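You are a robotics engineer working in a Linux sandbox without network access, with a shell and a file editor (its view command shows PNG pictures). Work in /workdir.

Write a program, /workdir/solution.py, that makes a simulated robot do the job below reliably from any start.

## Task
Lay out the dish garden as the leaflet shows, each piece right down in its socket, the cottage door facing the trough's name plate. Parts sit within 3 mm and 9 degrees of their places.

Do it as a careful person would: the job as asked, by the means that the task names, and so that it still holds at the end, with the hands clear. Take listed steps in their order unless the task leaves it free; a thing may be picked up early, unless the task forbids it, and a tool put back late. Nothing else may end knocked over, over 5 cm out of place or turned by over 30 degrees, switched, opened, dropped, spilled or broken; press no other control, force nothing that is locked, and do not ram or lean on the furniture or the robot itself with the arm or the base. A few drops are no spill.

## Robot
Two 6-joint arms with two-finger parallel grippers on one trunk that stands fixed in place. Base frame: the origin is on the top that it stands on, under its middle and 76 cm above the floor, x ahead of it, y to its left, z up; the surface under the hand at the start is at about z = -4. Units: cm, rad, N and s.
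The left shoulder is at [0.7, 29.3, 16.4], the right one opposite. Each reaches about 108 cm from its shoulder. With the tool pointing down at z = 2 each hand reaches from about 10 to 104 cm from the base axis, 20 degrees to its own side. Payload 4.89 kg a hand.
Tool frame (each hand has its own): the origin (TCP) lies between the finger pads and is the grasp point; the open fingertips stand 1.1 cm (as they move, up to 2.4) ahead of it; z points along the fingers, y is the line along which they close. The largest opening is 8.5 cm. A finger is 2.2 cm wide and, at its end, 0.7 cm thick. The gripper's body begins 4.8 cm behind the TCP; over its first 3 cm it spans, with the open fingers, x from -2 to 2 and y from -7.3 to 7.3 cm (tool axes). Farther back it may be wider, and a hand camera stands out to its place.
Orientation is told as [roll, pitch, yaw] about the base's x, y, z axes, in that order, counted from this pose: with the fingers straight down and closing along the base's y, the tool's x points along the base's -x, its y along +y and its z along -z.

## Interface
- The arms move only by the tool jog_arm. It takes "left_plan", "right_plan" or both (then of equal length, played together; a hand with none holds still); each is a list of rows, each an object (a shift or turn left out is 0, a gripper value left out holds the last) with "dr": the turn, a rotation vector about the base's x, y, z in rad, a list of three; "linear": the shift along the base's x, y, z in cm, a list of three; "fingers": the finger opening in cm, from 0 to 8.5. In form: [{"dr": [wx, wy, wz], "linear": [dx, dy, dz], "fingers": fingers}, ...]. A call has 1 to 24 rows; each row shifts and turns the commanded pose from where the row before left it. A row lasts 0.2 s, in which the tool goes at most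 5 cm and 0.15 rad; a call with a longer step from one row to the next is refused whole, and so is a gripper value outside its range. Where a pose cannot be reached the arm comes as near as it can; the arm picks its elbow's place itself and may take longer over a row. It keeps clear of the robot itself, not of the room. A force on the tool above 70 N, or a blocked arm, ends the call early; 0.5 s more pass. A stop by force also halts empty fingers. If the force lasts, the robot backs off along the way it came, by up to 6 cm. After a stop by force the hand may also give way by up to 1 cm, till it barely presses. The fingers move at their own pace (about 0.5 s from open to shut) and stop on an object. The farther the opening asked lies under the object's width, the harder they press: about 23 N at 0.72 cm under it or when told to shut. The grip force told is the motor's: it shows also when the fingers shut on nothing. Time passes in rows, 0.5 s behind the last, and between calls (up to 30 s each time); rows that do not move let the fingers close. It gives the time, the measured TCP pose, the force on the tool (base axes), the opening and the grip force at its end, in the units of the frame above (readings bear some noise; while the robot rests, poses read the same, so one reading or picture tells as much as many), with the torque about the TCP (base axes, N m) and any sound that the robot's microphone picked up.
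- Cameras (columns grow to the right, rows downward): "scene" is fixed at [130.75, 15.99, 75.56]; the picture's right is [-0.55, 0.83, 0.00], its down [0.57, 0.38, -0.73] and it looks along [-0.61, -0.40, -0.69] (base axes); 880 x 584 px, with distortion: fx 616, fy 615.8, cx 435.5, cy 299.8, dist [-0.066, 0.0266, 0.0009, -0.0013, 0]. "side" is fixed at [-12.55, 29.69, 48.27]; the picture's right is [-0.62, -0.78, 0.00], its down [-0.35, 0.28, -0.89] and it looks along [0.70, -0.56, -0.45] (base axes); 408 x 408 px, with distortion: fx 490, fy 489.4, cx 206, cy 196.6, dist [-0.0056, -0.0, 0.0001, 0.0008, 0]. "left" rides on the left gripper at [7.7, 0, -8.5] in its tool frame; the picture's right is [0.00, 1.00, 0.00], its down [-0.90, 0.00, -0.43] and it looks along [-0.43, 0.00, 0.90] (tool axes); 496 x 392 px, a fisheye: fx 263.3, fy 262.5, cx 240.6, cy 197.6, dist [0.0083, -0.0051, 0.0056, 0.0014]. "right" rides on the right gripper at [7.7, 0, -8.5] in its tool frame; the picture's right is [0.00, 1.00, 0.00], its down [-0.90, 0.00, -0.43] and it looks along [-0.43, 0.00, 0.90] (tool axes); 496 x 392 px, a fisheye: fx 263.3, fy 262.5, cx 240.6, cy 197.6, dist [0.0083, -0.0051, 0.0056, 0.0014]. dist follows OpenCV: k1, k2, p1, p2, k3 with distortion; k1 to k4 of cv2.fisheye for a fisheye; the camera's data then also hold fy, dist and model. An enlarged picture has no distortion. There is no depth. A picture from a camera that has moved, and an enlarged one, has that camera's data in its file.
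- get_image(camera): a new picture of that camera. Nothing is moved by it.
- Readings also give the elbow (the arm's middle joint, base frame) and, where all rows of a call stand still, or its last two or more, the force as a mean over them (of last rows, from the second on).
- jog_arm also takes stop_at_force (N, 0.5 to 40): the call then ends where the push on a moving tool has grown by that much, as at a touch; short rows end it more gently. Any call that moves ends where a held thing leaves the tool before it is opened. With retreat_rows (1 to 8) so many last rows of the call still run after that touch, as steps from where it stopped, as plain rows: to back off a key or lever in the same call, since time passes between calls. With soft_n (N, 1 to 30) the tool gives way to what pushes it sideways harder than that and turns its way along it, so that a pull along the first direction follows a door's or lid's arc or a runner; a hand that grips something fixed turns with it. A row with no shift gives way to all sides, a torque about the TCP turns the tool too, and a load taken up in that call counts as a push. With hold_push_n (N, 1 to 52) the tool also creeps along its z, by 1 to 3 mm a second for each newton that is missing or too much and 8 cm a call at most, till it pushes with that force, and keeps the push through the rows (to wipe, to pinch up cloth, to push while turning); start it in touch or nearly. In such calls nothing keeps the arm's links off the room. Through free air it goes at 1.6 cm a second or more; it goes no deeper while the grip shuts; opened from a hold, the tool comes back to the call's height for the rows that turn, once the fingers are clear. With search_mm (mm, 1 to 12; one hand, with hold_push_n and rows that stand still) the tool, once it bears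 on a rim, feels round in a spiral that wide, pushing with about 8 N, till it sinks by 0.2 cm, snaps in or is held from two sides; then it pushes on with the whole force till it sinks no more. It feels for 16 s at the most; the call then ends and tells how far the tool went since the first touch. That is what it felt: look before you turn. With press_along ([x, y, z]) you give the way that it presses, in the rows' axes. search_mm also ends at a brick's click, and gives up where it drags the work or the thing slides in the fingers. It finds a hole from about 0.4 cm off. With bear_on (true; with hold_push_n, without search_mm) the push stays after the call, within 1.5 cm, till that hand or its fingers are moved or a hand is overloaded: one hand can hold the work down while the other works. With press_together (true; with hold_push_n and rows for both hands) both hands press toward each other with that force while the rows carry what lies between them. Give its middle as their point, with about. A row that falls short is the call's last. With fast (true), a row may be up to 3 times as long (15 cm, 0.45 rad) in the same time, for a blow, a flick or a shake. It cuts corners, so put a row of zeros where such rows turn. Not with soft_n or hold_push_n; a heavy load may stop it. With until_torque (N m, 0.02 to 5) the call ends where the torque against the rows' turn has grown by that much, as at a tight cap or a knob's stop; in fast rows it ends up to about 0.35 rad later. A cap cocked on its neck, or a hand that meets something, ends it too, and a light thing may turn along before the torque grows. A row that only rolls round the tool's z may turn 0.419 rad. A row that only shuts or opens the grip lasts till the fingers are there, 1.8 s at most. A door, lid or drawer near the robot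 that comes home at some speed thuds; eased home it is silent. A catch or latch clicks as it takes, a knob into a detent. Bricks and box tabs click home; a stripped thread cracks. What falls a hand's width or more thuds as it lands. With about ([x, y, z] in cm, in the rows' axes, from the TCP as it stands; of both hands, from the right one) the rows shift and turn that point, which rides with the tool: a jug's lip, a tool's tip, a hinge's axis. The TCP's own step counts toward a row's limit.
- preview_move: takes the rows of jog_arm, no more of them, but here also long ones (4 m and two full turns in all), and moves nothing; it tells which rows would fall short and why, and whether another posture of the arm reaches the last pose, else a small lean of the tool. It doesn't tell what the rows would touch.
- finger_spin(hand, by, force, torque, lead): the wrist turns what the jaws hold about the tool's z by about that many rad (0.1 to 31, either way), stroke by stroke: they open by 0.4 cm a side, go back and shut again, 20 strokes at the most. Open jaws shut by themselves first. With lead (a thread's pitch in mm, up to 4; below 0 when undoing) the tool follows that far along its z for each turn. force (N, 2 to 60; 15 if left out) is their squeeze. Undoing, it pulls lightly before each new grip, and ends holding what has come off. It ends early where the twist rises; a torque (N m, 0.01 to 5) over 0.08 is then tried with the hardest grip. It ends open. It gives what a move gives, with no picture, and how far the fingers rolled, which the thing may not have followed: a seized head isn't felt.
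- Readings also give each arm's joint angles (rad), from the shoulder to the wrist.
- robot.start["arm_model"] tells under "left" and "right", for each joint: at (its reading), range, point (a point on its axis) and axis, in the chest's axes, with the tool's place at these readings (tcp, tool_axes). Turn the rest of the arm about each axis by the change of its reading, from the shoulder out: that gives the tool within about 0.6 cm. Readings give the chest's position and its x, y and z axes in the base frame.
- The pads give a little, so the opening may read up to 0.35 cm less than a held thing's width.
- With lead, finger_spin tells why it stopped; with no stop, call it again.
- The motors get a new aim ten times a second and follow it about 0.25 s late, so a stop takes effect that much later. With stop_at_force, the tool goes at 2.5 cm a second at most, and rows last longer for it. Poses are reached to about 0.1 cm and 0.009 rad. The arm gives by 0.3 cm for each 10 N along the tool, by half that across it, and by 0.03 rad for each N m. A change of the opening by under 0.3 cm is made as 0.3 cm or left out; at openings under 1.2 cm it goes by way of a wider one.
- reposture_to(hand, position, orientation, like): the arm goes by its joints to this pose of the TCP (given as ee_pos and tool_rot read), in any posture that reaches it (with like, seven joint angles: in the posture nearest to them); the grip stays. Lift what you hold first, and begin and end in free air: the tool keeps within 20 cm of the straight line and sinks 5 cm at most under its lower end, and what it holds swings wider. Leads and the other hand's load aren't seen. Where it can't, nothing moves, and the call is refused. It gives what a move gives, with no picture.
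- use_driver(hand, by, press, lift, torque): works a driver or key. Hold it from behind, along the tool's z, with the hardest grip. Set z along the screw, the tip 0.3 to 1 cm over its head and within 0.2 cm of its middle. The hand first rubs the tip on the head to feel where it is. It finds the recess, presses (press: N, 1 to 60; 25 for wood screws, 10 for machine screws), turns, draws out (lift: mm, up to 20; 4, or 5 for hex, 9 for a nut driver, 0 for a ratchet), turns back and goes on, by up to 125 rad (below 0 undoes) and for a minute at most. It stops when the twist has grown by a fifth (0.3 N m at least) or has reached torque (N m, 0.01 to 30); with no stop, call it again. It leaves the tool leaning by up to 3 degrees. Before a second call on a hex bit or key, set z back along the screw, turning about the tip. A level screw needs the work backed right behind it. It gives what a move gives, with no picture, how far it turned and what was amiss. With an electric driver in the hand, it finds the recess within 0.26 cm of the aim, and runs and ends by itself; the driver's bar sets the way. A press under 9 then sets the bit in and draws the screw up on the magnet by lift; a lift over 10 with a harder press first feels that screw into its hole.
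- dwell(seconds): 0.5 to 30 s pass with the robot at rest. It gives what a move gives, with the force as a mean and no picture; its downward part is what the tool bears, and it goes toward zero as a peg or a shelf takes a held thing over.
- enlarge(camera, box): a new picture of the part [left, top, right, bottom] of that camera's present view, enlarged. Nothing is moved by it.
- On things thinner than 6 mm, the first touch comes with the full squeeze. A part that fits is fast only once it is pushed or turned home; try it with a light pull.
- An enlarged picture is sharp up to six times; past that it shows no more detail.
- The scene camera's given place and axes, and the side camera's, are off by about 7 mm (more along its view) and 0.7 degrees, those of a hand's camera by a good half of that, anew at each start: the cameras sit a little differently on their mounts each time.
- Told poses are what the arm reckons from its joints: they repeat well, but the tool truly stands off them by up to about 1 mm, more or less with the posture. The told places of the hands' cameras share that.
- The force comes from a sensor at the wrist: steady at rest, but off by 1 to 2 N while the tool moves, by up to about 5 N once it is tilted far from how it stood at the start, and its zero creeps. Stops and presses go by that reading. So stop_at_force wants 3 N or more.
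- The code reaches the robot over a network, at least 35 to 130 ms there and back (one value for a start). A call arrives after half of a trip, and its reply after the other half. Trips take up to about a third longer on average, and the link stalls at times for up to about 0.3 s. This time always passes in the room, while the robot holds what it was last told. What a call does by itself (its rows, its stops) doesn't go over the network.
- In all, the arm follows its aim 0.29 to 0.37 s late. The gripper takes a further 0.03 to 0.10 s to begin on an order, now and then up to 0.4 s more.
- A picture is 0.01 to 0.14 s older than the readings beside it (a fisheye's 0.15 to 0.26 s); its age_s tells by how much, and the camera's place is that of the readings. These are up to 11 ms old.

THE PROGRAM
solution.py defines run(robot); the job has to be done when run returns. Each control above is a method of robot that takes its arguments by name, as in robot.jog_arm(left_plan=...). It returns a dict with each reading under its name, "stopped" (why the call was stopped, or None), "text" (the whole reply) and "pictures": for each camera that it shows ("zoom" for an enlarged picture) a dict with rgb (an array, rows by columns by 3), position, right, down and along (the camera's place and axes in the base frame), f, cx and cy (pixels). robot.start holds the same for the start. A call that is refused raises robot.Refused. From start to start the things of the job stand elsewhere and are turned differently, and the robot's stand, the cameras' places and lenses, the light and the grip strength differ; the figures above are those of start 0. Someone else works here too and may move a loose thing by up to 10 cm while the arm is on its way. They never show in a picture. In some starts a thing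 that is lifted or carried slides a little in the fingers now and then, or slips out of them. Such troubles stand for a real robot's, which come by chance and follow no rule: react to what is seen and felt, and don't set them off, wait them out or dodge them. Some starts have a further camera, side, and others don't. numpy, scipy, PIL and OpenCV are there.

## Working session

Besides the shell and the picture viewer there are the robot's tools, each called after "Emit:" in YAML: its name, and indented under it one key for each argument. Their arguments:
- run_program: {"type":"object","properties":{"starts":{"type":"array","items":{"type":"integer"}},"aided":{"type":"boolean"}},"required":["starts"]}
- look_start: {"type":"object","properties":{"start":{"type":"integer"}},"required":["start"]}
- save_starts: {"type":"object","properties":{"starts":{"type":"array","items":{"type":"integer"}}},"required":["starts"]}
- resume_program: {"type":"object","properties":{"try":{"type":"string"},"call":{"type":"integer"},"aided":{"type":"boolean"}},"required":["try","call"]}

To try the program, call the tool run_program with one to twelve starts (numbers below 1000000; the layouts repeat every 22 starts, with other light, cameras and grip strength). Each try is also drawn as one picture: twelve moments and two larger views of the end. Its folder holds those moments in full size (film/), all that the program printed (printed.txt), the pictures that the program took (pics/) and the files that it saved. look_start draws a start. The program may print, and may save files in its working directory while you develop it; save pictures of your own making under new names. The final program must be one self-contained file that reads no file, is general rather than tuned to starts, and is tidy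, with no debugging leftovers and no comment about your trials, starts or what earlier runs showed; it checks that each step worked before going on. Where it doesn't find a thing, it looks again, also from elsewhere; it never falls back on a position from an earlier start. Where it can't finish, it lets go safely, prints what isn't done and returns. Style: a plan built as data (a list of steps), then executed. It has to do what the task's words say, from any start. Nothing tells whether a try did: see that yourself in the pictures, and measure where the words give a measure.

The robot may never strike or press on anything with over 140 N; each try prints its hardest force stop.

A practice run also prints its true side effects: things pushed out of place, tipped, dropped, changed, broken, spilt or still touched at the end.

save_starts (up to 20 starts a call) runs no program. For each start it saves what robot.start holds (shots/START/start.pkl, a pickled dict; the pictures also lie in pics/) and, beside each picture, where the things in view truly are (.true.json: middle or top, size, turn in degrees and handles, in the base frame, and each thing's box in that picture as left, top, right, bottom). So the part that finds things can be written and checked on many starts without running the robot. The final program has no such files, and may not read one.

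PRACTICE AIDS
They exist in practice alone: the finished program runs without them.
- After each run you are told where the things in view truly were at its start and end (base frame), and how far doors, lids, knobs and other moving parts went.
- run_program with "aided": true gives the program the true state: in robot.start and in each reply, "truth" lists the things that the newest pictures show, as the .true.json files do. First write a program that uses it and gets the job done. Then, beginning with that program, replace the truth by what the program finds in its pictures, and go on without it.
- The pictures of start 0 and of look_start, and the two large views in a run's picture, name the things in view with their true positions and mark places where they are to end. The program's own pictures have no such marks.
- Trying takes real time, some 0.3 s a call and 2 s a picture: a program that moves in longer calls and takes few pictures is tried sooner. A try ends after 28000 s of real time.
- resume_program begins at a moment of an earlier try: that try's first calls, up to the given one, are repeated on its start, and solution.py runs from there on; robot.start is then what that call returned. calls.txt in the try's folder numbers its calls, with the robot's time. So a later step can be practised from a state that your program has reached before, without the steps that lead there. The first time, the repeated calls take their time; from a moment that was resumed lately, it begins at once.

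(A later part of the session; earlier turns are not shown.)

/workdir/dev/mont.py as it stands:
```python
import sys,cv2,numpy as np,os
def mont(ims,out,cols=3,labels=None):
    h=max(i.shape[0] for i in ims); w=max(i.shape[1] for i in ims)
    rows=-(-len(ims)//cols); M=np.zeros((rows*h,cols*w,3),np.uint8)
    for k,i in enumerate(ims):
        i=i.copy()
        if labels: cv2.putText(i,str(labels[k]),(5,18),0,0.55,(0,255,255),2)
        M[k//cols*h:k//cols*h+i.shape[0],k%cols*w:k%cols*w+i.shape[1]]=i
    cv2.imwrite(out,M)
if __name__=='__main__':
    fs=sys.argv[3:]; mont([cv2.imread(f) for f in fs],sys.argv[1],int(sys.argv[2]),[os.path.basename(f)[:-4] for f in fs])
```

```bash
cd /workdir; cat src/n_job.py src/l_plan.py
```

```text
# ---------------------------------------------------------------- taking and seating pieces

ATTEMPTS, DESCENTS = 10, 3
HOVER, FAR = 0.9, 90.0
# How far a pose usually strays, and how far it may: along and then round the axes of the tool, or of the base.
IN_HAND = (0.15, 0.05, 0.15, 0.015, 0.06, 0.03), (0.35, 0.08, 0.35, 0.04, 0.2, 0.05)
BY_LEAVES = (0.15, 0.08, 0.15, 0.04, 0.06, 0.04), (0.35, 0.15, 0.35, 0.13, 0.2, 0.13)
IN_SOCKET = (0.08, 0.08, 0.08, 0.02, 0.02, 0.04), (0.4, 0.4, 0.5, 0.15, 0.15, 0.1)
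SEATED_SHIFT, SEATED_TURN = 0.25, 6.5 * DEG


class Gardener(Scout):
    """Takes the pieces and seats them. While a piece is held, `grip` is its pose in the tool's frame."""

    def __init__(self, robot):
        super().__init__(robot)
        self.grip, self.squeeze, self.inspected = None, 0.0, False

    @property
    def tool(self):
        return self.rig.tool(self.side)

    def support_of(self, piece):
        return next((other for other in self.pieces if other.kind.name == piece.step.on), None)

    def place_of(self, piece):
        support = self.support_of(piece)
        return (self.place_of(support) if support else self.space.trough) @ pose(piece.step.foot)

    def base_of(self, piece):
        """The shape and pose of what a piece goes on."""
        support = self.support_of(piece)
        return (support.kind.shape, support.frame) if support else (RINGS, self.space.trough)

    def planner(self, piece):
        self.mind_pieces()
        return Planner(self.space, piece.kind, self.others(piece), piece.shunned)

    def approach(self, piece, goal):
        """Chooses a move and brings the hand over the piece; gives None if the piece isn't as it seemed."""
        planner, seen = self.planner(piece), NO_MOVE
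        for looks_left in (2, 1, 0):
            move = planner.best(piece.frame, goal)
            if not move.side:
                if piece.studied and goal is not None:
                    self.make_room(piece)
                raise Setback("no hand can take it where it lies")
            note("move", piece, move)  #DBG
            self.use(move.side)
            self.space.riding[move.side] = coarse_hand_balls(move.pinch.span)
            self.go(move.postures[0], move.pinch.span)
            if not looks_left or seen.side == move.side and joint_distance(seen.postures[0], move.postures[0]) < 20:
                return move
            if not self.confirm(piece):
                return None
            seen = move

    def make_room(self, piece):
        """Moves the loose piece aside that lies nearest to this one or to its place."""
        spots = np.array([piece.middle, self.place_of(piece)[:3, 3]])
        loose = [other for other in self.others(piece) if not other.seated]
        gaps = {other: np.linalg.norm(spots - other.middle, axis=1).min() for other in loose}
        if gaps and gaps[nearest := min(gaps, key=gaps.get)] < 14 and self.locate(nearest):
            self.handle(nearest, None)

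    def is_holding(self):
        return self.held is not None and self.rig.opening(self.side) > self.squeeze + 0.2

    def pick(self, piece, move):
        """Takes the piece and lifts it."""
        rig, side = self.rig, self.side
        if rig.feel(side, move.take, 0.5, 8):
            rig.glide(side, move.take, 0.3)
        elif apart(self.tool, move.take)[0] < 0.4:
            rig.glide(side, shifted(self.tool, 0.15 * Z), 0.3)
        else:
            raise Setback("the hand met something on its way down")
        self.squeeze = 0.0 if move.purpose == "fetch" else max(move.pinch.width - 1.0, 0.0)
        rig.grip(side, self.squeeze)
        note("gripped", rig.opening(side), move.pinch.width, rig.reading[side + "_force"])  #DBG
        self.held, self.grip = piece, inv(self.tool) @ piece.frame
        if not self.is_holding():
            piece.rejected.append((piece.middle, UNSEEN))
            raise Setback("the fingers closed on nothing")
        piece.rejected.clear()
        self.space.loaded, self.space.riding[side] = side, loaded_hand_balls(piece.kind, move.pinch, self.grip)
        rig.glide(side, shifted(self.tool, 1.8 * Z), 0.5)
        rig.glide(side, tool_at(side, move.postures[0])[0])

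    def sight(self, piece, goal, base):
        """Measures how the piece sits in the hand; gives the goal as the hand's camera sees it, by its base."""
        shape = piece.kind.shape
        piece.frame = self.tool @ self.grip
        spot = carry(piece.frame, Z)
        own, scene = (self.unhidden(self.look(name, spot, shape.radius + 3.0), piece) for name in (self.side, "scene"))
        if base and own:
            offset = displacement(own[0], *base, [(shape, piece.frame)])
            goal = shifted(goal, offset)
            scene = [registered(view, base[0], shifted(base[1], offset), [(shape, piece.frame)]) for view in scene]
        views = [replace(view, slack=0.02) for view in own] + scene
        spreads = BY_LEAVES if piece.kind.leafy else IN_HAND
        frame, agreed = fit_about(shape, piece.frame, views, self.tool[:3, :3], *spreads)
        note("sight", piece, Finding(agreed, frame, False), "moved", frame[:3, 3] - piece.frame[:3, 3], apart(frame, piece.frame)[1] / DEG, views=views, extra=base and own and (base[0], shifted(base[1], offset), replace(own[0], blockers=[b for b in own[0].blockers if b[0] is not base[0]] + [(shape, frame)])))  #DBG
        if agreed < (0.5 if piece.kind.leafy else FAINT):
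            raise Setback("it doesn't sit in the hand as it should")
        piece.frame, self.grip = frame, inv(self.tool) @ frame
        return goal if piece.kind.repeats else pose(goal[:3, 3], swing(frame[:3, 2], Z) @ frame[:3, :3])

    def bring_over(self, piece, goal, height, base=None):
        """Holds the piece at a height over a goal, by sight; gives the tool's pose that would put it there."""
        rig, side, aim = self.rig, self.side, goal @ inv(self.grip)
        for _ in range(3):
            if not rig.feel(side, shifted(aim, height * Z), 0.5, 6):
                rig.glide(side, shifted(self.tool, HOVER * Z), 0.5)
            before, seen = aim, self.sight(piece, goal, base)
            aim = seen @ inv(self.grip)
            if not self.planner(piece).has_room(side, aim, rig.opening(side)):
                raise Setback("the hand has no room to set it down")
            if np.all(np.less(apart(before, aim), (0.6, 7 * DEG))):
                break
        return aim

    def insert(self, piece, goal):
        """Lowers the piece into its socket, and feels for the socket where it meets the rim."""
        rig, side, depth = self.rig, self.side, piece.step.depth

        def press(force):
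            rig.feel(side, shifted(aim, -0.6 * Z), 0.12, force)
            note("touch", (self.tool - aim)[:3, 3], rig.reading[side + "_force"], bool(rig.reading["stopped"]))  #DBG
            return self.tool[2, 3] - aim[2, 3]

        for _ in range(DESCENTS):
            aim = self.bring_over(piece, goal, depth + HOVER, self.base_of(piece))
            if rig.feel(side, shifted(aim, (depth + 0.4) * Z), 0.3, 6):
                rig.glide(side, shifted(aim, (depth + 0.3) * Z), 0.3)
            short = press(4)
            if short > max(0.3, depth - 0.6):
                rig.jog(side, [STILL] * 3, hold_push_n=10, search_mm=3.5, press_along=[0, 0, -1])
                note("search", (self.tool - aim)[:3, 3], rig.reading[side + "_force"], rig.reading["text"].split("search")[-1][:90].replace("\n", " "))  #DBG
                short = self.tool[2, 3] - aim[2, 3]
            if short > 0.15:
                short = press(8)
            if short < 0.3:
                return
            rig.glide(side, shifted(self.tool, (depth + HOVER - short) * Z), 0.4)
        raise Setback("it doesn't go into its socket")

    def set_down(self, aim):
        """Lowers the tool toward a pose, and on till what it holds bears on the table."""
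        if self.rig.feel(self.side, shifted(aim, 0.7 * Z), 0.5, 5):
            self.rig.feel(self.side, shifted(aim, -2.0 * Z), 0.12, 4)

    def rise(self):
        self.mind_pieces()
        self.rig.glide(self.side, raised(self.space, self.tool, self.space.riding[self.side]), 1.5)

    def let_go(self, opening):
        if self.held:
            self.held.frame = self.tool @ self.grip
        self.held = self.space.loaded = None
        self.rig.grip(self.side, opening)
        self.space.riding[self.side] = coarse_hand_balls(self.rig.opening(self.side))
        self.rise()

    def sits_right(self, piece, frame):
        place, middle = self.place_of(piece), piece.kind.shape.middle
        turn = min(apart(frame, like)[1] for like in place @ piece.kind.same) if piece.kind.repeats else tilt_of(frame)
        return np.linalg.norm(carry(frame, middle) - carry(place, middle)) < SEATED_SHIFT and turn < SEATED_TURN

    def check(self, piece, from_above=True):
        """Looks whether a piece sits right down in its place; where that is in doubt, from further sides too."""
        shape, views = piece.kind.shape, self.watch_trough()
        place = self.place_of(piece)
        spot, radius = carry(place, shape.middle), 8.0
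        for skip in (0, 1)[1 - from_above:]:
            views += self.look_round(spot, radius, 2, skip) if skip else self.look(self.side, spot, radius)
            shown = [registered(view, RINGS, self.space.trough, [(shape, place)])
                     for view in self.unhidden(views, piece)]
            frame, agreed = fit_about(shape, place, shown, np.eye(3), *IN_SOCKET)
            if piece.kind.repeats == 1 and facing(shape, frame, shown) < 0:
                frame = frame @ HALF_TURN
            note("check", piece, Finding(agreed, frame, False), "off", carry(frame, shape.middle) - spot, views=shown)  #DBG
            if agreed > CLEAR and self.sits_right(piece, frame):
                break
        rival = Search(piece.kind, shown, spot, 1.6, self.space).tumbled() if agreed < CLEAR else UNSEEN
        if rival.quality > agreed + 0.03:
            agreed, frame, _ = rival
            note("rival", piece, rival)  #DBG
        if agreed < POSSIBLE or not self.sits_right(piece, frame):
            piece.found(Finding(SURE, frame, False), studied=agreed > LIKELY)
        else:
            piece.frame, piece.studied, piece.seated = place, True, True

    def recover(self, piece):
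        """Frees the hand after a setback; what it still holds is set down on the open table."""
        rig, side = self.rig, self.side
        with suppress(Setback):
            if self.is_holding():
                self.rise()
                self.go(self.planner(piece).parking(side, self.tool))
        with suppress(Setback):
            if self.is_holding():
                corners = carry(self.tool @ self.grip, piece.kind.body.corners)
                self.set_down(shifted(self.tool, (ground_under(self.space.trough, corners) - corners[:, 2]).max() * Z))
        slipped = self.held and not self.is_holding()
        with suppress(Setback):
            self.let_go(max(rig.opening(side), self.squeeze + 1.0) + 1.0)
        piece.standing = piece.studied = False
        if slipped and np.linalg.norm((piece.frame - self.place_of(piece))[:2, 3]) < 1.0:
            self.check(piece)
        elif slipped:
            piece.lost(np.r_[piece.middle[:2], ground_under(self.space.trough, piece.middle) + 1.5])

    def handle(self, piece, goal):
        """Takes a piece to a goal or a step nearer to it; with no goal, to the open table."""
        move, self.inspected = None, False
        try:
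            move = self.approach(piece, goal)
            if move:
                self.carry_out(piece, move)
        except TROUBLES as trouble:
            note("SETBACK", piece, trouble, "" if isinstance(trouble, Setback) else _tb.format_exc())  #DBG
            print(f"{piece.kind.name}: {trouble}")
            piece.shunned += [move] if move else []
            self.recover(piece)

    def carry_out(self, piece, move):
        goal = move.put @ inv(move.take) @ piece.frame
        self.pick(piece, move)
        self.go(move.postures[2])
        if move.purpose == "seat":
            piece.frame, trough = self.tool @ self.grip, self.space.trough.copy()
            self.watch_trough()
            if apart(trough, self.space.trough)[0] > 2.0:
                raise Setback("the trough has been moved")
            self.insert(piece, self.space.trough @ inv(trough) @ goal)
            self.let_go(max(move.pinch.span, self.rig.opening(self.side) + 0.8))
            self.check(piece)
        else:
            upright = move.purpose == "stage" and tilt_of(goal) < 0.1
            self.set_down(self.bring_over(piece, goal, HOVER + 0.3) if upright else goal @ inv(self.grip))
            self.let_go(max(move.pinch.span, self.rig.opening(self.side) + 0.8))
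            piece.found(Finding(SURE, piece.frame, upright or piece.standing))

    def bring_near(self, piece):
        """Fetches a far piece early, if the arm would have no room for it once the pieces before it stand."""
        shoulders = [carry(MIRROR[side], SHOULDER) for side in SIDES]
        if piece.frame is None or np.linalg.norm(piece.middle - shoulders, axis=1).min() < FAR:
            return
        built = [replace(other, frame=self.place_of(other)) for other in self.pieces[:self.pieces.index(piece)]]
        later = copy(self.space)
        later.tall = tall_solids(built)
        move = Planner(later, piece.kind, built, []).toward(piece.frame, self.place_of(piece))
        if later.tall and (move.purpose in (None, "fetch") or later.link_room(move.side, move.postures[:2]).min() < 0):
            spot = piece.middle
            for _ in range(3):
                if self.locate(piece) and np.linalg.norm(piece.middle - spot) < 10:
                    self.handle(piece, None)

    def seat(self, piece):
        """Works on a piece till it is seen to sit in its place."""
        support = self.support_of(piece)
        for _ in range(ATTEMPTS):
            if piece.seated or support and not support.seated or not self.locate(piece):
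                return
            self.handle(piece, self.place_of(piece))

    def inspect(self):
        """Looks the whole garden over, and checks closely each piece that doesn't seem to sit as it was left."""
        if self.inspected:
            return
        self.rest()
        views = self.watch_trough()
        for sight in ((100, 50), (180, 55)):
            views += self.look_from(self.space.trough[:3, 3] + 2 * Z, 16, sight, 32)
        views = [registered(view, RINGS, self.space.trough, in_the_way(self.pieces)) for view in views]
        for piece in [piece for piece in self.pieces if piece.seated]:
            shape, shown = piece.kind.shape, self.unhidden(views, piece)
            fit = refine(shape, piece.frame, shown, near(piece.frame, 0.15, 0.05, about=shape.middle), (0.3, 0.15))
            note("inspect", piece, Finding(quality(shape, fit, shown), fit.frame, False), "off", carry(fit.frame, shape.middle) - piece.middle)  #DBG
            covered = any(other.seated and self.support_of(other) is piece for other in self.pieces)
            if not covered and (quality(shape, fit, shown) < 0.6 or not self.sits_right(piece, fit.frame)):
                self.check(piece, from_above=False)
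        self.inspected = True


# ---------------------------------------------------------------- the job

def make_plan(pieces):
    """The steps of the job, each a method of the gardener with its arguments."""
    seating = [(Gardener.seat, piece) for piece in pieces]
    return [(Gardener.find_the_pieces,), *[(Gardener.bring_near, piece) for piece in pieces], *seating,
            *[(Gardener.inspect,), *seating] * 2, (Gardener.rest,)]


def run(robot):
    gardener = Gardener(robot)
    try:
        gardener.find_the_trough()
    except TROUBLES as trouble:
        note("START SETBACK", trouble, _tb.format_exc())  #DBG
        print(f"Not done: nothing is laid out, because {trouble}")
        return
    for action, *arguments in make_plan(gardener.pieces):
        try:
            action(gardener, *arguments)
        except TROUBLES as trouble:
            note("STEP SETBACK", action.__name__, trouble, "" if isinstance(trouble, Setback) else _tb.format_exc())  #DBG
            print(f"{action.__name__.replace('_', ' ')}: {trouble}")
    left = [piece.kind.name for piece in gardener.pieces if not piece.seated]
    print("Not done: " + ", ".join(left) if left else "Every piece was seen to sit in its place.")
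# ---------------------------------------------------------------- the leaflet

# The leaflet's steps, in its order. A step seats a piece on the trough or on another piece: where its foot comes
# to be, in the frame of what it goes on, and how deep it goes in. No piece is turned against the trough, whose y
# points to the name plate, as the cottage's y does to its door.
Step = namedtuple("Step", "piece on foot depth")
LEAFLET = [
    Step("echeveria", "trough", (-10.8, -5.6, -0.6), 1.2),
    Step("nerve plant", "trough", (-6.0, -5.5, -0.6), 1.2),
    Step("fern", "trough", (2.0, -5.5, -0.6), 1.2),
    Step("cottage", "trough", (8.7, -4.5, -0.2), 0.8),
    Step("cottage roof", "cottage", (0, 0, 3.5), 0.7),
    Step("chimney", "cottage roof", (-1.2, 0, 1.7), 1.6),
    Step("beehive", "trough", (-10.6, 0, -0.6), 1.2),
    Step("bridge", "trough", (-2.8, 1.2, -0.6), 1.2),
    Step("well", "trough", (4.7, 1.7, -0.2), 0.8),
    Step("yellow toadstool", "trough", (-5.6, 6.2, -0.6), 1.2),
    Step("red toadstool", "trough", (11.0, 1.4, -0.6), 1.2),
    Step("fence", "trough", (3.8, 6.6, -0.6), 1.2),
    Step("fence", "trough", (10.0, 6.6, -0.6), 1.2),
    Step("lantern post", "trough", (-10.1, 5.8, -0.6), 1.2),
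    Step("firebox", "lantern post", (0, 0, 3.6), 0.7),
    Step("lantern roof", "firebox", (0, 0, 1.8), 0.6),
]
```

```bash
cd /workdir; cat dev/t75.py; cat dev/lib.py; cat dev/tail.py; ls runs | tail -30
```

```text
exec(open('/workdir/dev/lib.py').read())
import re
# index of notes with kind, true error; then labelled colour samples
idx=[]
for run in sorted(glob.glob('/workdir/runs/02[045]_*')+glob.glob('/workdir/runs/018_*')):
    run=run[14:]
    for l in open(f'/workdir/runs/{run}/out.txt'):
        m=re.match(r' *(\d+) t\d+ c\d+ (study|confirm|check|sight) ([a-z ]+?) q (-?[\d.]+) foot.*?tilt ([\d.]+) yaw (-?\d+).*TRUE err \[(.*?)\] tilt (\d+) yaw (-?[\d.]+)',l)
        if m:
            e=np.array(m[7].split(),float)
            idx.append(dict(run=run,n=int(m[1]),tag=m[2],kind=m[3],q=float(m[4]),tilt=float(m[5]),err=float(np.linalg.norm(e)),ttilt=int(m[8]),dyaw=float(m[6])-float(m[9])))
for e in idx:
    k=KINDS[e['kind']]; per=360/max(k.repeats,1)
    dy=abs((e['dyaw']-180+per/2)%per-per/2) if k.repeats and e['ttilt']<30 else 0
    e['good']=bool(e['err']<(.5 if k.leafy else .25) and abs(e['tilt']-e['ttilt'])<(8 if k.leafy else 4) and dy<5)
pickle.dump(idx,open('/workdir/dev/idx.pkl','wb'))
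print(len(idx),sum(e['good'] for e in idx))
rng=np.random.default_rng(0); S=[]; runs=sorted({e['run'] for e in idx}); seen=set()
for e in idx:
    if not e['good'] or e['tag']=='check' and e['kind'] not in ('cottage','fence'): continue
    key=(e['run'],e['kind'],e['tag'])
    if key in seen: continue
    seen.add(key)
    d=load_note(e['run'],e['n']); kind=KINDS[e['kind']]; sh=kind.shape; fr=d['frame']
    oth=[(KINDS[k].shape,f) for k,f,_ in d['pieces'] if f is not None and np.linalg.norm(f[:3,3]-fr[:3,3])>1.5]
    for v in d['vs']:
        v=v.behind(oth); mid=carry(fr,sh.middle)
        if v.sharpness(mid)<12: continue
        p=Patch(v,mid,sh.radius+.5,.1); pts=p.grid(sh.radius+.5); rays=unit(pts-p.eye).reshape(-1,3)
        o=carry(inv(fr),p.eye); dep,parts=sh.cast(o,rays@fr[:3,:3]); shape2=pts.shape[:2]
        paint=sh.paints[parts].reshape(shape2); ok=p.open_range>np.minimum(dep.reshape(shape2),p.range+4)-.2
        nz=np.ones(len(rays)); hit=parts>=0
        nz[hit]=(sh.normals(o+dep[hit,None]*(rays[hit]@fr[:3,:3]),parts[hit])@fr[:3,:3].T)[:,2]
        rgb=v.sample(v.project(pts)[0],.1*v.sharpness(mid))
        for pa in np.unique(paint):
            if pa==NOTHING and e['tag'] not in('confirm','study'): continue
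            m=cv2.erode(np.uint8((paint==pa)&ok),np.ones((7,7) if pa==NOTHING else (3,3),np.uint8))>0
            if pa==NOTHING: m&=ground_under(d['trough'],pts)<0
            ii=np.flatnonzero(m.ravel()); ii=rng.choice(ii,min(len(ii),max(len(ii)//12,8),60),replace=False)
            for i in ii: S.append([runs.index(e['run']),('scene','left','right').index(v.camera.name),pa,*rgb.reshape(-1,3)[i],*v.camera.cast,nz[i],list(KINDS).index(e['kind'])])
np.save('/workdir/dev/samples.npy',np.array(S,np.float32)); pickle.dump(runs,open('/workdir/dev/runs.pkl','wb')); print(len(S))
import glob,os,sys
os.environ.setdefault('OPENBLAS_NUM_THREADS','1')
for _f in sorted(glob.glob('/workdir/src/[a-z]_*.py')): exec(compile(open(_f).read(),_f,'exec'))
import pickle,json,time
sys.path.insert(0,'/workdir/dev')
from mont import mont
np.set_printoptions(precision=2,suppress=True,linewidth=160)
def start(i): return pickle.load(open(f'/workdir/shots/{i}/start.pkl','rb'))
def truth(i):
    T={}
    for f in glob.glob(f'/workdir/shots/{i}/pics/000_*.true.json'):
        for th in json.load(open(f))['things']: T[(th['name'],tuple(th['centre']))]=th
    return list(T.values())
def stand(i):
    f=[t['centre'] for t in truth(i) if t['name']=='picket fence']; f=np.mean(f,0); return np.round(f[:2]-[40.5,-20.95])
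def logs(runs=(0,17,3,21,14,5),tag='012'):
    out=[]
    for i in runs:
        for e in pickle.load(open(f'/workdir/runs/{tag}_start{i}/log.pkl','rb')): e['start']=i; out.append(e)
    return out
def draw(view,items,scale=1,reach=None):
    im=cv2.resize(view.rgb[...,::-1],None,fx=scale,fy=scale,interpolation=cv2.INTER_AREA if scale<1 else cv2.INTER_CUBIC).copy()
    for sh,fr in items:
        e=visible_edges(sh,fr,view,0.08)
        for p in e.pixels: cv2.circle(im,tuple(np.round(((p+.5)*scale-.5)*8).astype(int)),6,(0,255,0),-1,cv2.LINE_AA,3)
    return im
TNAME={'plug echeveria':'echeveria','plug nerve plant':'nerve plant','plug fern':'fern','cottage':'cottage','cottage roof':'cottage roof','cottage chimney':'chimney','straw beehive':'beehive','garden bridge':'bridge','wishing well':'well','red':'red toadstool','yellow':'yellow toadstool','picket fence':'fence','lantern post':'lantern post','lantern firebox':'firebox','lantern roof':'lantern roof'}

O=np.array([79.8,-19.275,0])
def undist(cam,p,zoom=1):
    K=np.array([[p['f'],0,p['cx']-.5],[0,p.get('fy',p['f']),p['cy']-.5],[0,0,1]]); K2=K.copy(); K2[1,1]=K[0,0]
    im=cv2.undistort(np.ascontiguousarray(p['rgb']),K,np.array(p['dist'],float),None,K2); q=dict(p); q['rgb']=im; return View.of(cam,q)
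def blockers_of(state,cam):
    out=[]
    for h in SIDES:
        T=pose(state[h+'_ee_pos'],Rotation.from_euler('xyz',state[h+'_tool_rot']).as_matrix()@TOOL_DOWN)
        out+=arm_blockers(h,np.delete(state[h+'_joint angles'],2),T,state[h+'_opening'],h==cam)
    return out
def kname(t): return TNAME.get(t['name'],'toadstool')
def new_pieces(): return [Piece(k) for k in KINDS.values()]+[Piece(KINDS['fence'])]
def compare(p,T):
    """error of piece against the truth list"""
    if p.frame is None: return None
    c=[t for t in T if kname(t)==p.kind.name or (kname(t)=='toadstool' and 'toadstool' in p.kind.name)]
    t=min(c,key=lambda t:np.linalg.norm(t['centre']-p.middle)); mid=carry(p.frame,[0,0,t['size'][2]/2])
    dy=(yaw_of(p.frame)/DEG-t['yaw']-180); per=360/max(p.kind.repeats,1); dy=(dy+per/2)%per-per/2 if p.kind.repeats and t['tilt']<30 else 0
    return mid-t['centre'],tilt_of(p.frame)/DEG,t['tilt'],dy
def logviews(i,cal):
    T,c=cal[i]; cams={n:Camera(n,*c[n]) for n in c}; L=logs([i])
    for e in L: e['view']=View.of(cams[e['cam']],e['pic'],blockers_of(e['state'],e['cam'])+fixed(T,T))
    return T,L
def note(*a,**k): pass
PLAN=LEAFLET
def fixed(T,room): return [(TRAY_SHAPE,T)]+[(s,room) for s in SCREENS]
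def space_at(T):
    sp=Space(); sp.room[:]=T; sp.trough[:]=T; return sp
def load_note(run,n):
    d=pickle.load(open(glob.glob(f'/workdir/runs/{run}/n{n:03d}_*.pkl')[0],'rb')); T=d['trough']; vs=[]
    for v in d['views']:
        cam=Camera(v['cam'],v['mount'],v['cast'])
        vs.append(View(cam,cv2.imdecode(v['png'],1),v['told'],v['focal'],v['centre'],blockers_of(v['state'],v['cam'])+fixed(T,d.get('room',T)),v.get('slack',.2 if v['cam']=='scene' else .06)))
    d['vs']=vs; d['space']=space_at(T); d['space'].room[:]=d.get('room',T); return d
def pic_view(run,n,cam,blockers):
    p=json.load(open(f'/workdir/runs/{run}/pics/{n:03d}_zoom.json')); p['rgb']=cv2.imread(f'/workdir/runs/{run}/pics/{n:03d}_zoom.png')[...,::-1]
    return View.of(cam,p,blockers)
def true_err(kind,frame,T):
    c=[t for t in T if kname(t)==kind.name or (kname(t)=='toadstool' and 'toadstool' in kind.name and 'toad' in t['name'])]
    if not c or frame is None: return None
    t=min(c,key=lambda t:np.linalg.norm(t['centre']-carry(frame,kind.shape.middle)))
    return carry(frame,[0,0,t['size'][2]/2])-t['centre'],round(tilt_of(frame)/DEG,1),t['tilt']


# ---- development logging
import time as _time, pickle as _pickle, traceback as _tb, os as _os
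np.set_printoptions(precision=2, suppress=True, linewidth=200)
_S = dict(out=None, rig=None, truth={}, n=0, t0=_time.time())
_LIMIT = 7000
REG = []
_TN = {'plug echeveria': 'echeveria', 'plug nerve plant': 'nerve plant', 'plug fern': 'fern', 'cottage chimney': 'chimney', 'straw beehive': 'beehive', 'garden bridge': 'bridge', 'wishing well': 'well', 'picket fence': 'fence', 'lantern firebox': 'firebox', 'garden toadstool': 'toadstool'}


def _truth_of(piece, frame):
    c = [t for t in _S['truth'].get('things', []) if _TN.get(t['name'], t['name']) == piece.kind.name or t['name'] == 'garden toadstool' and 'toad' in piece.kind.name]
    if not c or frame is None:
        return ''
    t = min(c, key=lambda t: np.linalg.norm(t['centre'] - carry(frame, piece.kind.shape.middle)))
    return f"| TRUE err {carry(frame, [0, 0, t['size'][2] / 2]) - t['centre']} tilt {t['tilt']} yaw {t['yaw']} foot {t['foot_top_z'][0]}"


def _save(tag, views, shape, frame, extra):
    name = f"n{_S['n']:03d}_{tag}"
    ims = []
    for k, v in enumerate(views):
        im = v.rgb[..., ::-1].copy()
        for sh, fr, vv, col in [(shape, frame, v, (0, 255, 0))] + ([(*extra, (255, 0, 255))] if extra and k == 0 else []):
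            if fr is not None:
                for p in visible_edges(sh, fr, vv, 0.15).pixels:
                    cv2.circle(im, tuple(np.round(p * 8).astype(int)), 7, col, -1, cv2.LINE_AA, 3)
        ims.append(cv2.resize(im, (int(im.shape[1] * 440 / im.shape[0]), 440), interpolation=cv2.INTER_AREA))
    if ims:
        cv2.imwrite(name + '.jpg', np.hstack(ims))
    _pickle.dump(dict(frame=frame, trough=_S['rig'].space.trough, room=_S['rig'].space.room, state={k: v for k, v in _S['rig'].reading.items() if k not in ('pictures', 'text', 'truth')},
                      pieces=[(p.kind.name, p.frame, p.seated) for p in _S['g'].pieces], truth=_S['truth'],
                      views=[dict(cam=v.camera.name, mount=v.camera.mount, cast=v.camera.cast, told=v.told, slack=v.slack, focal=v.focal, centre=v.centre,
                                  png=cv2.imencode('.jpg', v.rgb, [1, 95])[1], state=_S.get(id(v.rgb))) for v in views]), open(name + '.pkl', 'wb'))


def note(*args, views=None, extra=None):
    out, piece, frame = [], None, None
    o = _S['rig'].space.trough[:3, 3]
    for a in args:
        if isinstance(a, Piece):
            piece = a
            out.append(a.kind.name)
        elif isinstance(a, Finding):
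            frame = a.frame
            out.append(f"q {a.quality:.2f}" + (f" foot {frame[:3, 3] - o} tilt {tilt_of(frame) / DEG:.1f} yaw {yaw_of(frame) / DEG:.0f} {'S' if a.standing else ''}" if frame is not None else ''))
        elif isinstance(a, Move):
            out.append(f"{a.side} {a.purpose} w{a.pinch.width:.2f} cost {a.cost:.1f} tilts {angle_between(a.take[:3, 2], -Z) / DEG:.0f}/{angle_between(a.put[:3, 2], -Z) / DEG:.0f} cam {'up' if a.put[2, 0] > 0 else 'low'} tip-foot {carry(inv(piece.frame) @ a.take, [0, 0, fingertip(a.pinch.width)])}")
        else:
            out.append(f"{a:.2f}" if isinstance(a, float) else str(a))
    _S['n'] += 1
    print(f"{_S['n']:3d} t{_S['rig'].reading['clock']:.0f} c{_S['calls']}", *out, _truth_of(piece, frame) if piece else '', *(['REG', REG] if REG else []), file=_S['out'], flush=True)
    REG.clear()
    if views:
        _save(args[0], views, piece.kind.shape, frame, extra)


class _Spy:
    def __init__(self, robot):
        self._robot = robot

    def __getattr__(self, name):
        thing = getattr(self._robot, name)
        if name in ('start', 'Refused'):
            return thing

        def call(**k):
            _S['calls'] += 1
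            if _time.time() - _S['t0'] > _LIMIT:
                raise TimeoutError('dev limit')
            r = thing(**k)
            if r.get('truth') and name == 'enlarge':
                t = r['truth']
                _S['truth'] = t if isinstance(t, dict) else dict(things=t)
            if name == 'enlarge':
                r['pictures']['zoom']['rgb'] = np.ascontiguousarray(r['pictures']['zoom']['rgb'])
                _S[id(r['pictures']['zoom']['rgb'])] = {k: v for k, v in _S['rig'].reading.items() if k.endswith(('pos', 'rot', 'opening', 'angles'))}
            odd = {k: v for k, v in r.items() if 'leant' in k or 'out of reach' in k or 'sound' in k}
            if name != 'enlarge' and (r.get('stopped') and 'stop_at_force' not in k or odd):
                print('   !', _S['calls'], r.get('stopped'), odd, file=_S['out'], flush=True)
            return r
        return call


_run, _init = run, Gardener.__init__


def _spy_init(self, robot):
    _init(self, robot)
    _S.update(rig=self.rig, g=self)


Gardener.__init__ = _spy_init


def run(robot):
    _S.update(out=open('out.txt', 'w'), calls=0)
    try:
        _run(_Spy(robot))
    except Exception:
        print(_tb.format_exc(), file=_S['out'], flush=True)
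        print('CRASH', _tb.format_exc()[-300:])
    import json
    t = robot.get_image(camera='scene').get('truth')
    if t:
        json.dump(t if isinstance(t, dict) else dict(things=t), open('end.json', 'w'), default=lambda a: a.tolist())
    note('end', 'cpu', _time.process_time(), 'real', _time.time() - _S['t0'], [p.kind.name for p in _S['g'].pieces if not p.seated])
020_start62
020_start63
020_start64
021_start53
022_start55
023_start62
024_start67
024_start69
024_start70
024_start72
024_start73
024_start75
024_start76
024_start77
024_start78
024_start81
024_start84
024_start85
025_start101
025_start102
025_start104
025_start105
025_start107
025_start108
025_start109
025_start88
025_start90
025_start93
025_start94
025_start96
```

```bash
cd /workdir; cat src/b_arm.py | sed -n 1,120p; cat src/k_rig.py
```

```text
# ---------------------------------------------------------------- the arms and hands

SIDES = ("right", "left")
MIRROR = {"right": np.eye(4), "left": np.diag([1.0, -1, 1, 1])}
TOOL_DOWN = np.diag([-1.0, 1, -1])
SHOULDER = np.array([6.0, -42.0, 16.41])
UPPER_ARM, FOREARM, WRIST_OFFSET, WRIST_LINK, HAND_LENGTH = 42.5, 39.2, 13.4, 10.0, 24.2
JOINT_LOW = np.array([-1.2, -1.0, 0.10, -1.05, 0.40, -3.02])
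JOINT_HIGH = np.array([1.7, 1.80, 2.768, 4.60, 2.74, 3.02])
JOINT_WEIGHT = np.array([70.0, 70, 45, 25, 25, 9])
CAMERA_IN_TOOL = pose([7.686, 0, -8.472], spin(-0.4449 * Y) @ spin(np.pi / 2 * Z))
WIDEST = 8.5


def link_frames(q):
    """Frames of turret, upper arm, forearm, wrist and tool of the right arm at joints q (n x 6)."""
    pan, lift, elbow, pitch, lean, roll = np.atleast_2d(q).T[..., None]
    turret = pose(SHOULDER, spin(pan * Z))
    upper = turret @ pose(rotation=spin(lift * Y))
    fore = upper @ pose([0, 0, UPPER_ARM], spin(elbow * Y))
    wrist = fore @ pose([0, WRIST_OFFSET, FOREARM], spin(-pitch * Y))
    flange = wrist @ pose([WRIST_LINK, 0, 0], spin((np.pi / 2 - lean) * X) @ spin(-roll * Z))
    return turret, upper, fore, wrist, flange @ pose([0, 0, -HAND_LENGTH], TOOL_DOWN)


def tool_at(side, q):
    return MIRROR[side] @ link_frames(q)[-1] @ MIRROR[side]


def joints_for(side, tools):
    """Joints that put the tool at these poses with the elbow up, and which poses are in reach."""
    tools = MIRROR[side] @ np.reshape(tools, (-1, 4, 4)) @ MIRROR[side]
    axes = tools[:, :3, :3] @ TOOL_DOWN
    x, y, z = (tools[:, :3, 3] + HAND_LENGTH * axes[:, :, 2] - SHOULDER).T
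    out = np.sqrt(np.maximum(x * x + y * y - WRIST_OFFSET ** 2, 0))
    pan = np.arctan2(y, x) - np.arctan2(WRIST_OFFSET, out)
    axes = spin(-pan[:, None] * Z) @ axes
    lean = np.arccos(np.clip(-axes[:, 1, 2], -1, 1))
    slope = np.arctan2(axes[:, 0, 2], axes[:, 2, 2])
    roll = -np.arctan2(axes[:, 1, 0], axes[:, 1, 1])
    r, z = out - WRIST_LINK * np.cos(slope), z + WRIST_LINK * np.sin(slope)
    bend = (r * r + z * z - UPPER_ARM ** 2 - FOREARM ** 2) / (2 * UPPER_ARM * FOREARM)
    elbow = np.arccos(np.clip(bend, -1, 1))
    lift = np.arctan2(r, z) - np.arctan2(FOREARM * np.sin(elbow), UPPER_ARM + FOREARM * np.cos(elbow))
    q = np.stack([pan, lift, elbow, lift + elbow - slope, lean, roll], axis=1)
    return q, (out > 8) & np.all((q > JOINT_LOW) & (q < JOINT_HIGH), axis=1)


def chain(a, b, count):
    """Balls (x, y, z, radius) in a row."""
    return np.linspace(a, b, count)


LINK_BALLS = (
    chain([0, 0, -10, 7], [0, 0, 1.5, 6.5], 3),
    np.vstack([chain([0, 8, 0, 6.2], [0, 16, 0, 6.2], 3), chain([0, 13.8, 7, 5.8], [0, 13.8, 36, 5.6], 7),
               chain([0, 8, 42.5, 6.2], [0, 16, 42.5, 6.2], 3)]),
    np.vstack([chain([0, 1.6, 0.9, 5.8], [0, 0.7, 9, 5.5], 4), chain([0, 0.7, 13, 6.1], [0, 0.4, 39.2, 6.1], 8),
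               chain([0, 3, 39.2, 4.3], [0, 6, 39.2, 4.3], 2)]),
    np.vstack([chain([-2.8, 0, 0, 4.4], [6, 0, 0, 4.2], 4), [[0, -4, 0, 4.2]]]),
    chain([0, 0, -26.2, 4.4], [0, 0, -12.5, 4.1], 6),
)
BODY_BALLS = np.vstack([
    chain([0, -2.1, -7.4, 2.3], [0, 2.1, -7.4, 2.3], 3), [[0, 0, -6.3, 2.1]],
    [[x, y, -10.6, 1.5] for x, y in 2.5 * np.c_[np.cos(np.arange(8) * np.pi / 4), np.sin(np.arange(8) * np.pi / 4)]],
    [[-4.8, y, z, 1.35] for y in (-0.95, 0.95) for z in (-9.1, -11.3)],
    [[x, y, z, 1.0] for y in (-0.75, 0.75) for x, z in ((8.3, -8.9), (9.3, -10.3), (7.1, -9.5), (7.8, -11.1))],
    [[5.3, 0, -11.6, 1.2]],
])


def fingertip(opening):
    """How far the fingertips stand ahead of the TCP."""
    return np.sqrt(5.75 ** 2 - (opening / 2 - 0.57) ** 2) - 3.3


def finger_balls(opening):
    """Both fingers as balls: small ones along the edges of the pads, larger ones for the linkage."""
    face, tip = opening / 2, fingertip(opening)
    edge = [(x, tip - 0.1) for x in (-1.0, -0.5, 0, 0.5, 1.0)]
    edge += [(x, tip - back) for x in (-1.0, 1.0) for back in (0.7, 1.4, 2.2, 3.0, 3.7)]
    balls = [[x, face + y, z, 0.1] for x, z in edge for y in (0.1, 0.6)]
    balls += [[x, face + 1.0, tip - back, 0.4] for x in (-0.4, 0.4) for back in (1.0, 1.8, 2.6, 3.4)]
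    for x in (-0.85, 0.85):
        balls += chain([x, face + 0.75, tip - 4.5, 0.75], [1.4 * x, 1.4, -7.6, 0.8], 4).tolist()
        balls += chain([x, face + 2.55, tip - 5.1, 0.8], [x, 6.0, -6.9 - 0.2 * opening, 0.85], 4).tolist()
    balls = np.array(balls)
    return np.vstack([balls, balls * [1, -1, 1, 1]])


def hand_balls(opening):
    return np.vstack([finger_balls(opening), BODY_BALLS])


def coarse_hand_balls(opening):
    """A few balls that enclose the hand, for travel."""
    face, tip = opening / 2, fingertip(opening)
    finger = np.array([[0, face + 0.6, tip - 0.9, 1.5], [0, face + 0.6, tip - 2.8, 1.5],
                       [0, face + 1.7, tip - 4.9, 2.1], [0, 5.0, -7.3, 2.7]])
    body = [[0, 0, -7.8, 3.6], [-4.5, 0, -10.2, 3.0], [8.1, 0, -9.9, 2.4]]
    return np.vstack([finger, finger * [1, -1, 1, 1], body])


def arm_balls(side, q, extra=np.zeros((0, 4))):
    """Centres (n x balls x 3) and radii of an arm, followed by further balls that ride on the tool."""
    frames = link_frames(q)
    parts = [carry(MIRROR[side] @ frame, balls[:, :3]) for frame, balls in zip(frames, LINK_BALLS)]
    parts.append(carry(MIRROR[side] @ frames[-1] @ MIRROR[side], extra[:, :3]))
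    return np.concatenate(parts, axis=1), np.concatenate([balls[:, 3] for balls in LINK_BALLS + (extra,)])


LINK_START = np.cumsum([0] + [len(balls) for balls in LINK_BALLS])
MAST = [block((-2, 2), (-2, 2), (0, 120)), block((-5, 6), (-5, 5), (0, 13))]


def ball_gaps(centres, radii, others, other_radii):
    """Smallest gap between two sets of balls, for each of n postures."""
    square = (np.sum(centres ** 2, -1)[..., None] + np.sum(others ** 2, -1)[..., None, :]
              - 2 * centres @ np.swapaxes(others, -1, -2))
    return (np.sqrt(np.maximum(square, 0)) - radii[:, None] - other_radii).min(axis=(-1, -2))
# ---------------------------------------------------------------- moving and looking

ROW_SHIFT, ROW_TURN, CALL_ROWS = 4.6, 0.135, 24
STILL = {"linear": [0, 0, 0]}


def steps_between(tools):
    """For each step from one pose to the next, the share of a row's limits that it takes."""
    turns = turn_of(tools[1:, :3, :3] @ np.swapaxes(tools[:-1, :3, :3], 1, 2))
    shifts = np.diff(tools[:, :3, 3], axis=0)
    return np.maximum(np.linalg.norm(shifts, axis=1) / ROW_SHIFT, np.linalg.norm(turns, axis=1) / ROW_TURN)


class Rig:
    """The robot's controls, in terms of poses, joint paths and views."""

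    def __init__(self, robot):
        self.robot, self.space = robot, Space()
        self.cameras = {name: Camera(name) for name in robot.start["pictures"]}
        self.take(robot.start)

    def take(self, reading):
        self.reading = reading
        for side in SIDES:
            self.space.postures[side] = np.delete(reading[side + "_joint angles"], 2)

    def tool(self, side):
        axes = Rotation.from_euler("xyz", self.reading[side + "_tool_rot"]).as_matrix()
        return pose(self.reading[side + "_ee_pos"], axes @ TOOL_DOWN)

    def opening(self, side):
        return self.reading[side + "_opening"]

    def jog(self, side, rows, **options):
        """Plays rows; tells whether they ran to their end."""
        try:
            self.take(self.robot.jog_arm(**{side + "_plan": rows}, **options))
        except self.robot.Refused as refusal:
            raise Setback(f"a move was refused: {refusal}") from None
        if any("out of reach" in key for key in self.reading):
            raise Setback("a pose was out of reach")
        if "left the tool" in (self.reading["stopped"] or ""):
            raise Setback("it slipped out of the fingers")
        return not self.reading["stopped"]

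    def play(self, side, tools, opening=None, **options):
        """Goes through these poses, a row each, and settles; tells whether it got to the end."""
        tools = np.concatenate([tools, tools[-1:]])
        for first in range(0, len(tools), CALL_ROWS):
            batch = [self.tool(side), *tools[first:first + CALL_ROWS]]
            rows = [{"linear": (b[:3, 3] - a[:3, 3]).tolist(), "dr": turn_of(b[:3, :3] @ a[:3, :3].T).tolist()}
                    for a, b in zip(batch, batch[1:])]
            if opening is not None:
                rows[0]["fingers"] = float(opening)
            if not self.jog(side, rows, **options):
                return False
        return True

    def line(self, side, goal, pace):
        start = self.tool(side)
        distance, angle = apart(start, goal)
        count = int(max(distance / pace, angle / min(ROW_TURN, pace / 12))) + 1
        return between(start, goal, np.arange(1, count + 1) / count)

    def glide(self, side, goal, pace=2.0):
        """Goes straight to a pose, by `pace` cm a row."""
        if not self.play(side, self.line(side, goal, pace)):
            raise Setback(self.reading["stopped"])

    def feel(self, side, goal, pace, force):
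        """Goes straight toward a pose, till the tool is pushed by that force; tells whether it got there."""
        return self.play(side, self.line(side, goal, pace), stop_at_force=force)

    def grip(self, side, opening):
        self.jog(side, [{"fingers": float(np.clip(opening, 0, WIDEST))}, STILL])

    def follow(self, side, path, opening=None):
        """Follows a joint path, more slowly with a load and where there is little room."""
        tools = []
        for a, b in zip(path, path[1:]):
            q = np.linspace(a, b, 2 + int(joint_distance(a, b) / 0.5))
            pace = np.clip(0.4 + self.space.travel_room(side, q[1:]) / 4, 0.4, 0.6 if side == self.space.loaded else 1)
            rows = np.r_[0, np.cumsum(steps_between(tool_at(side, q)) / pace)]
            shares = np.interp(np.linspace(0, rows[-1], 2 + int(rows[-1]))[1:], rows, np.linspace(0, 1, len(q)))
            tools += list(tool_at(side, a + np.r_[shares, 1][:, None] * (b - a)))
        if not self.play(side, np.array(tools[:-1]), opening):
            raise Setback(self.reading["stopped"])

    def raw_pixels(self, name, points):
        """Where points lie in a camera's own, distorted picture."""
        lens = self.robot.start["pictures"][name]
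        told = self.tool(name) @ CAMERA_IN_TOOL if name in SIDES else View.of(self.cameras[name], lens).told
        local = carry(inv(told @ self.cameras[name].mount), points)
        angle = angle_between(local, Z)[..., None]
        square = np.tan(np.minimum(angle, 1.0)) ** 2
        k1, k2 = lens["dist"][:2]
        out = angle if name in SIDES else np.sqrt(square) * (1 + k1 * square + k2 * square ** 2)
        return unit(local[..., :2]) * out * lens["f"] + [lens["cx"], lens["cy"]]

    def look(self, name, points=None):
        """An enlarged view of these points, or of all that the camera sees; None where they are out of its sight."""
        size = np.array(self.robot.start["pictures"][name]["rgb"].shape[1::-1])
        low, high = np.zeros(2), size - 1
        if points is not None:
            pixels = self.raw_pixels(name, points)
            middle, half = (pixels.max(0) + pixels.min(0)) / 2, np.maximum(np.ptp(pixels, axis=0), size.max() / 6) / 2
            low, high = np.maximum(middle - half, low), np.minimum(middle + half, high)
            if np.any(high - low < np.minimum(half, size / 2)):
                return None
        picture = self.robot.enlarge(camera=name, box=[int(edge) for edge in (*low, *high)])["pictures"]["zoom"]
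        blockers = [(TRAY_SHAPE, self.space.trough)] + [(screen, self.space.room) for screen in SCREENS]
        for side in SIDES:
            blockers += arm_blockers(side, self.space.postures[side], self.tool(side), self.opening(side), side == name)
        return View.of(self.cameras[name], picture, blockers)
```

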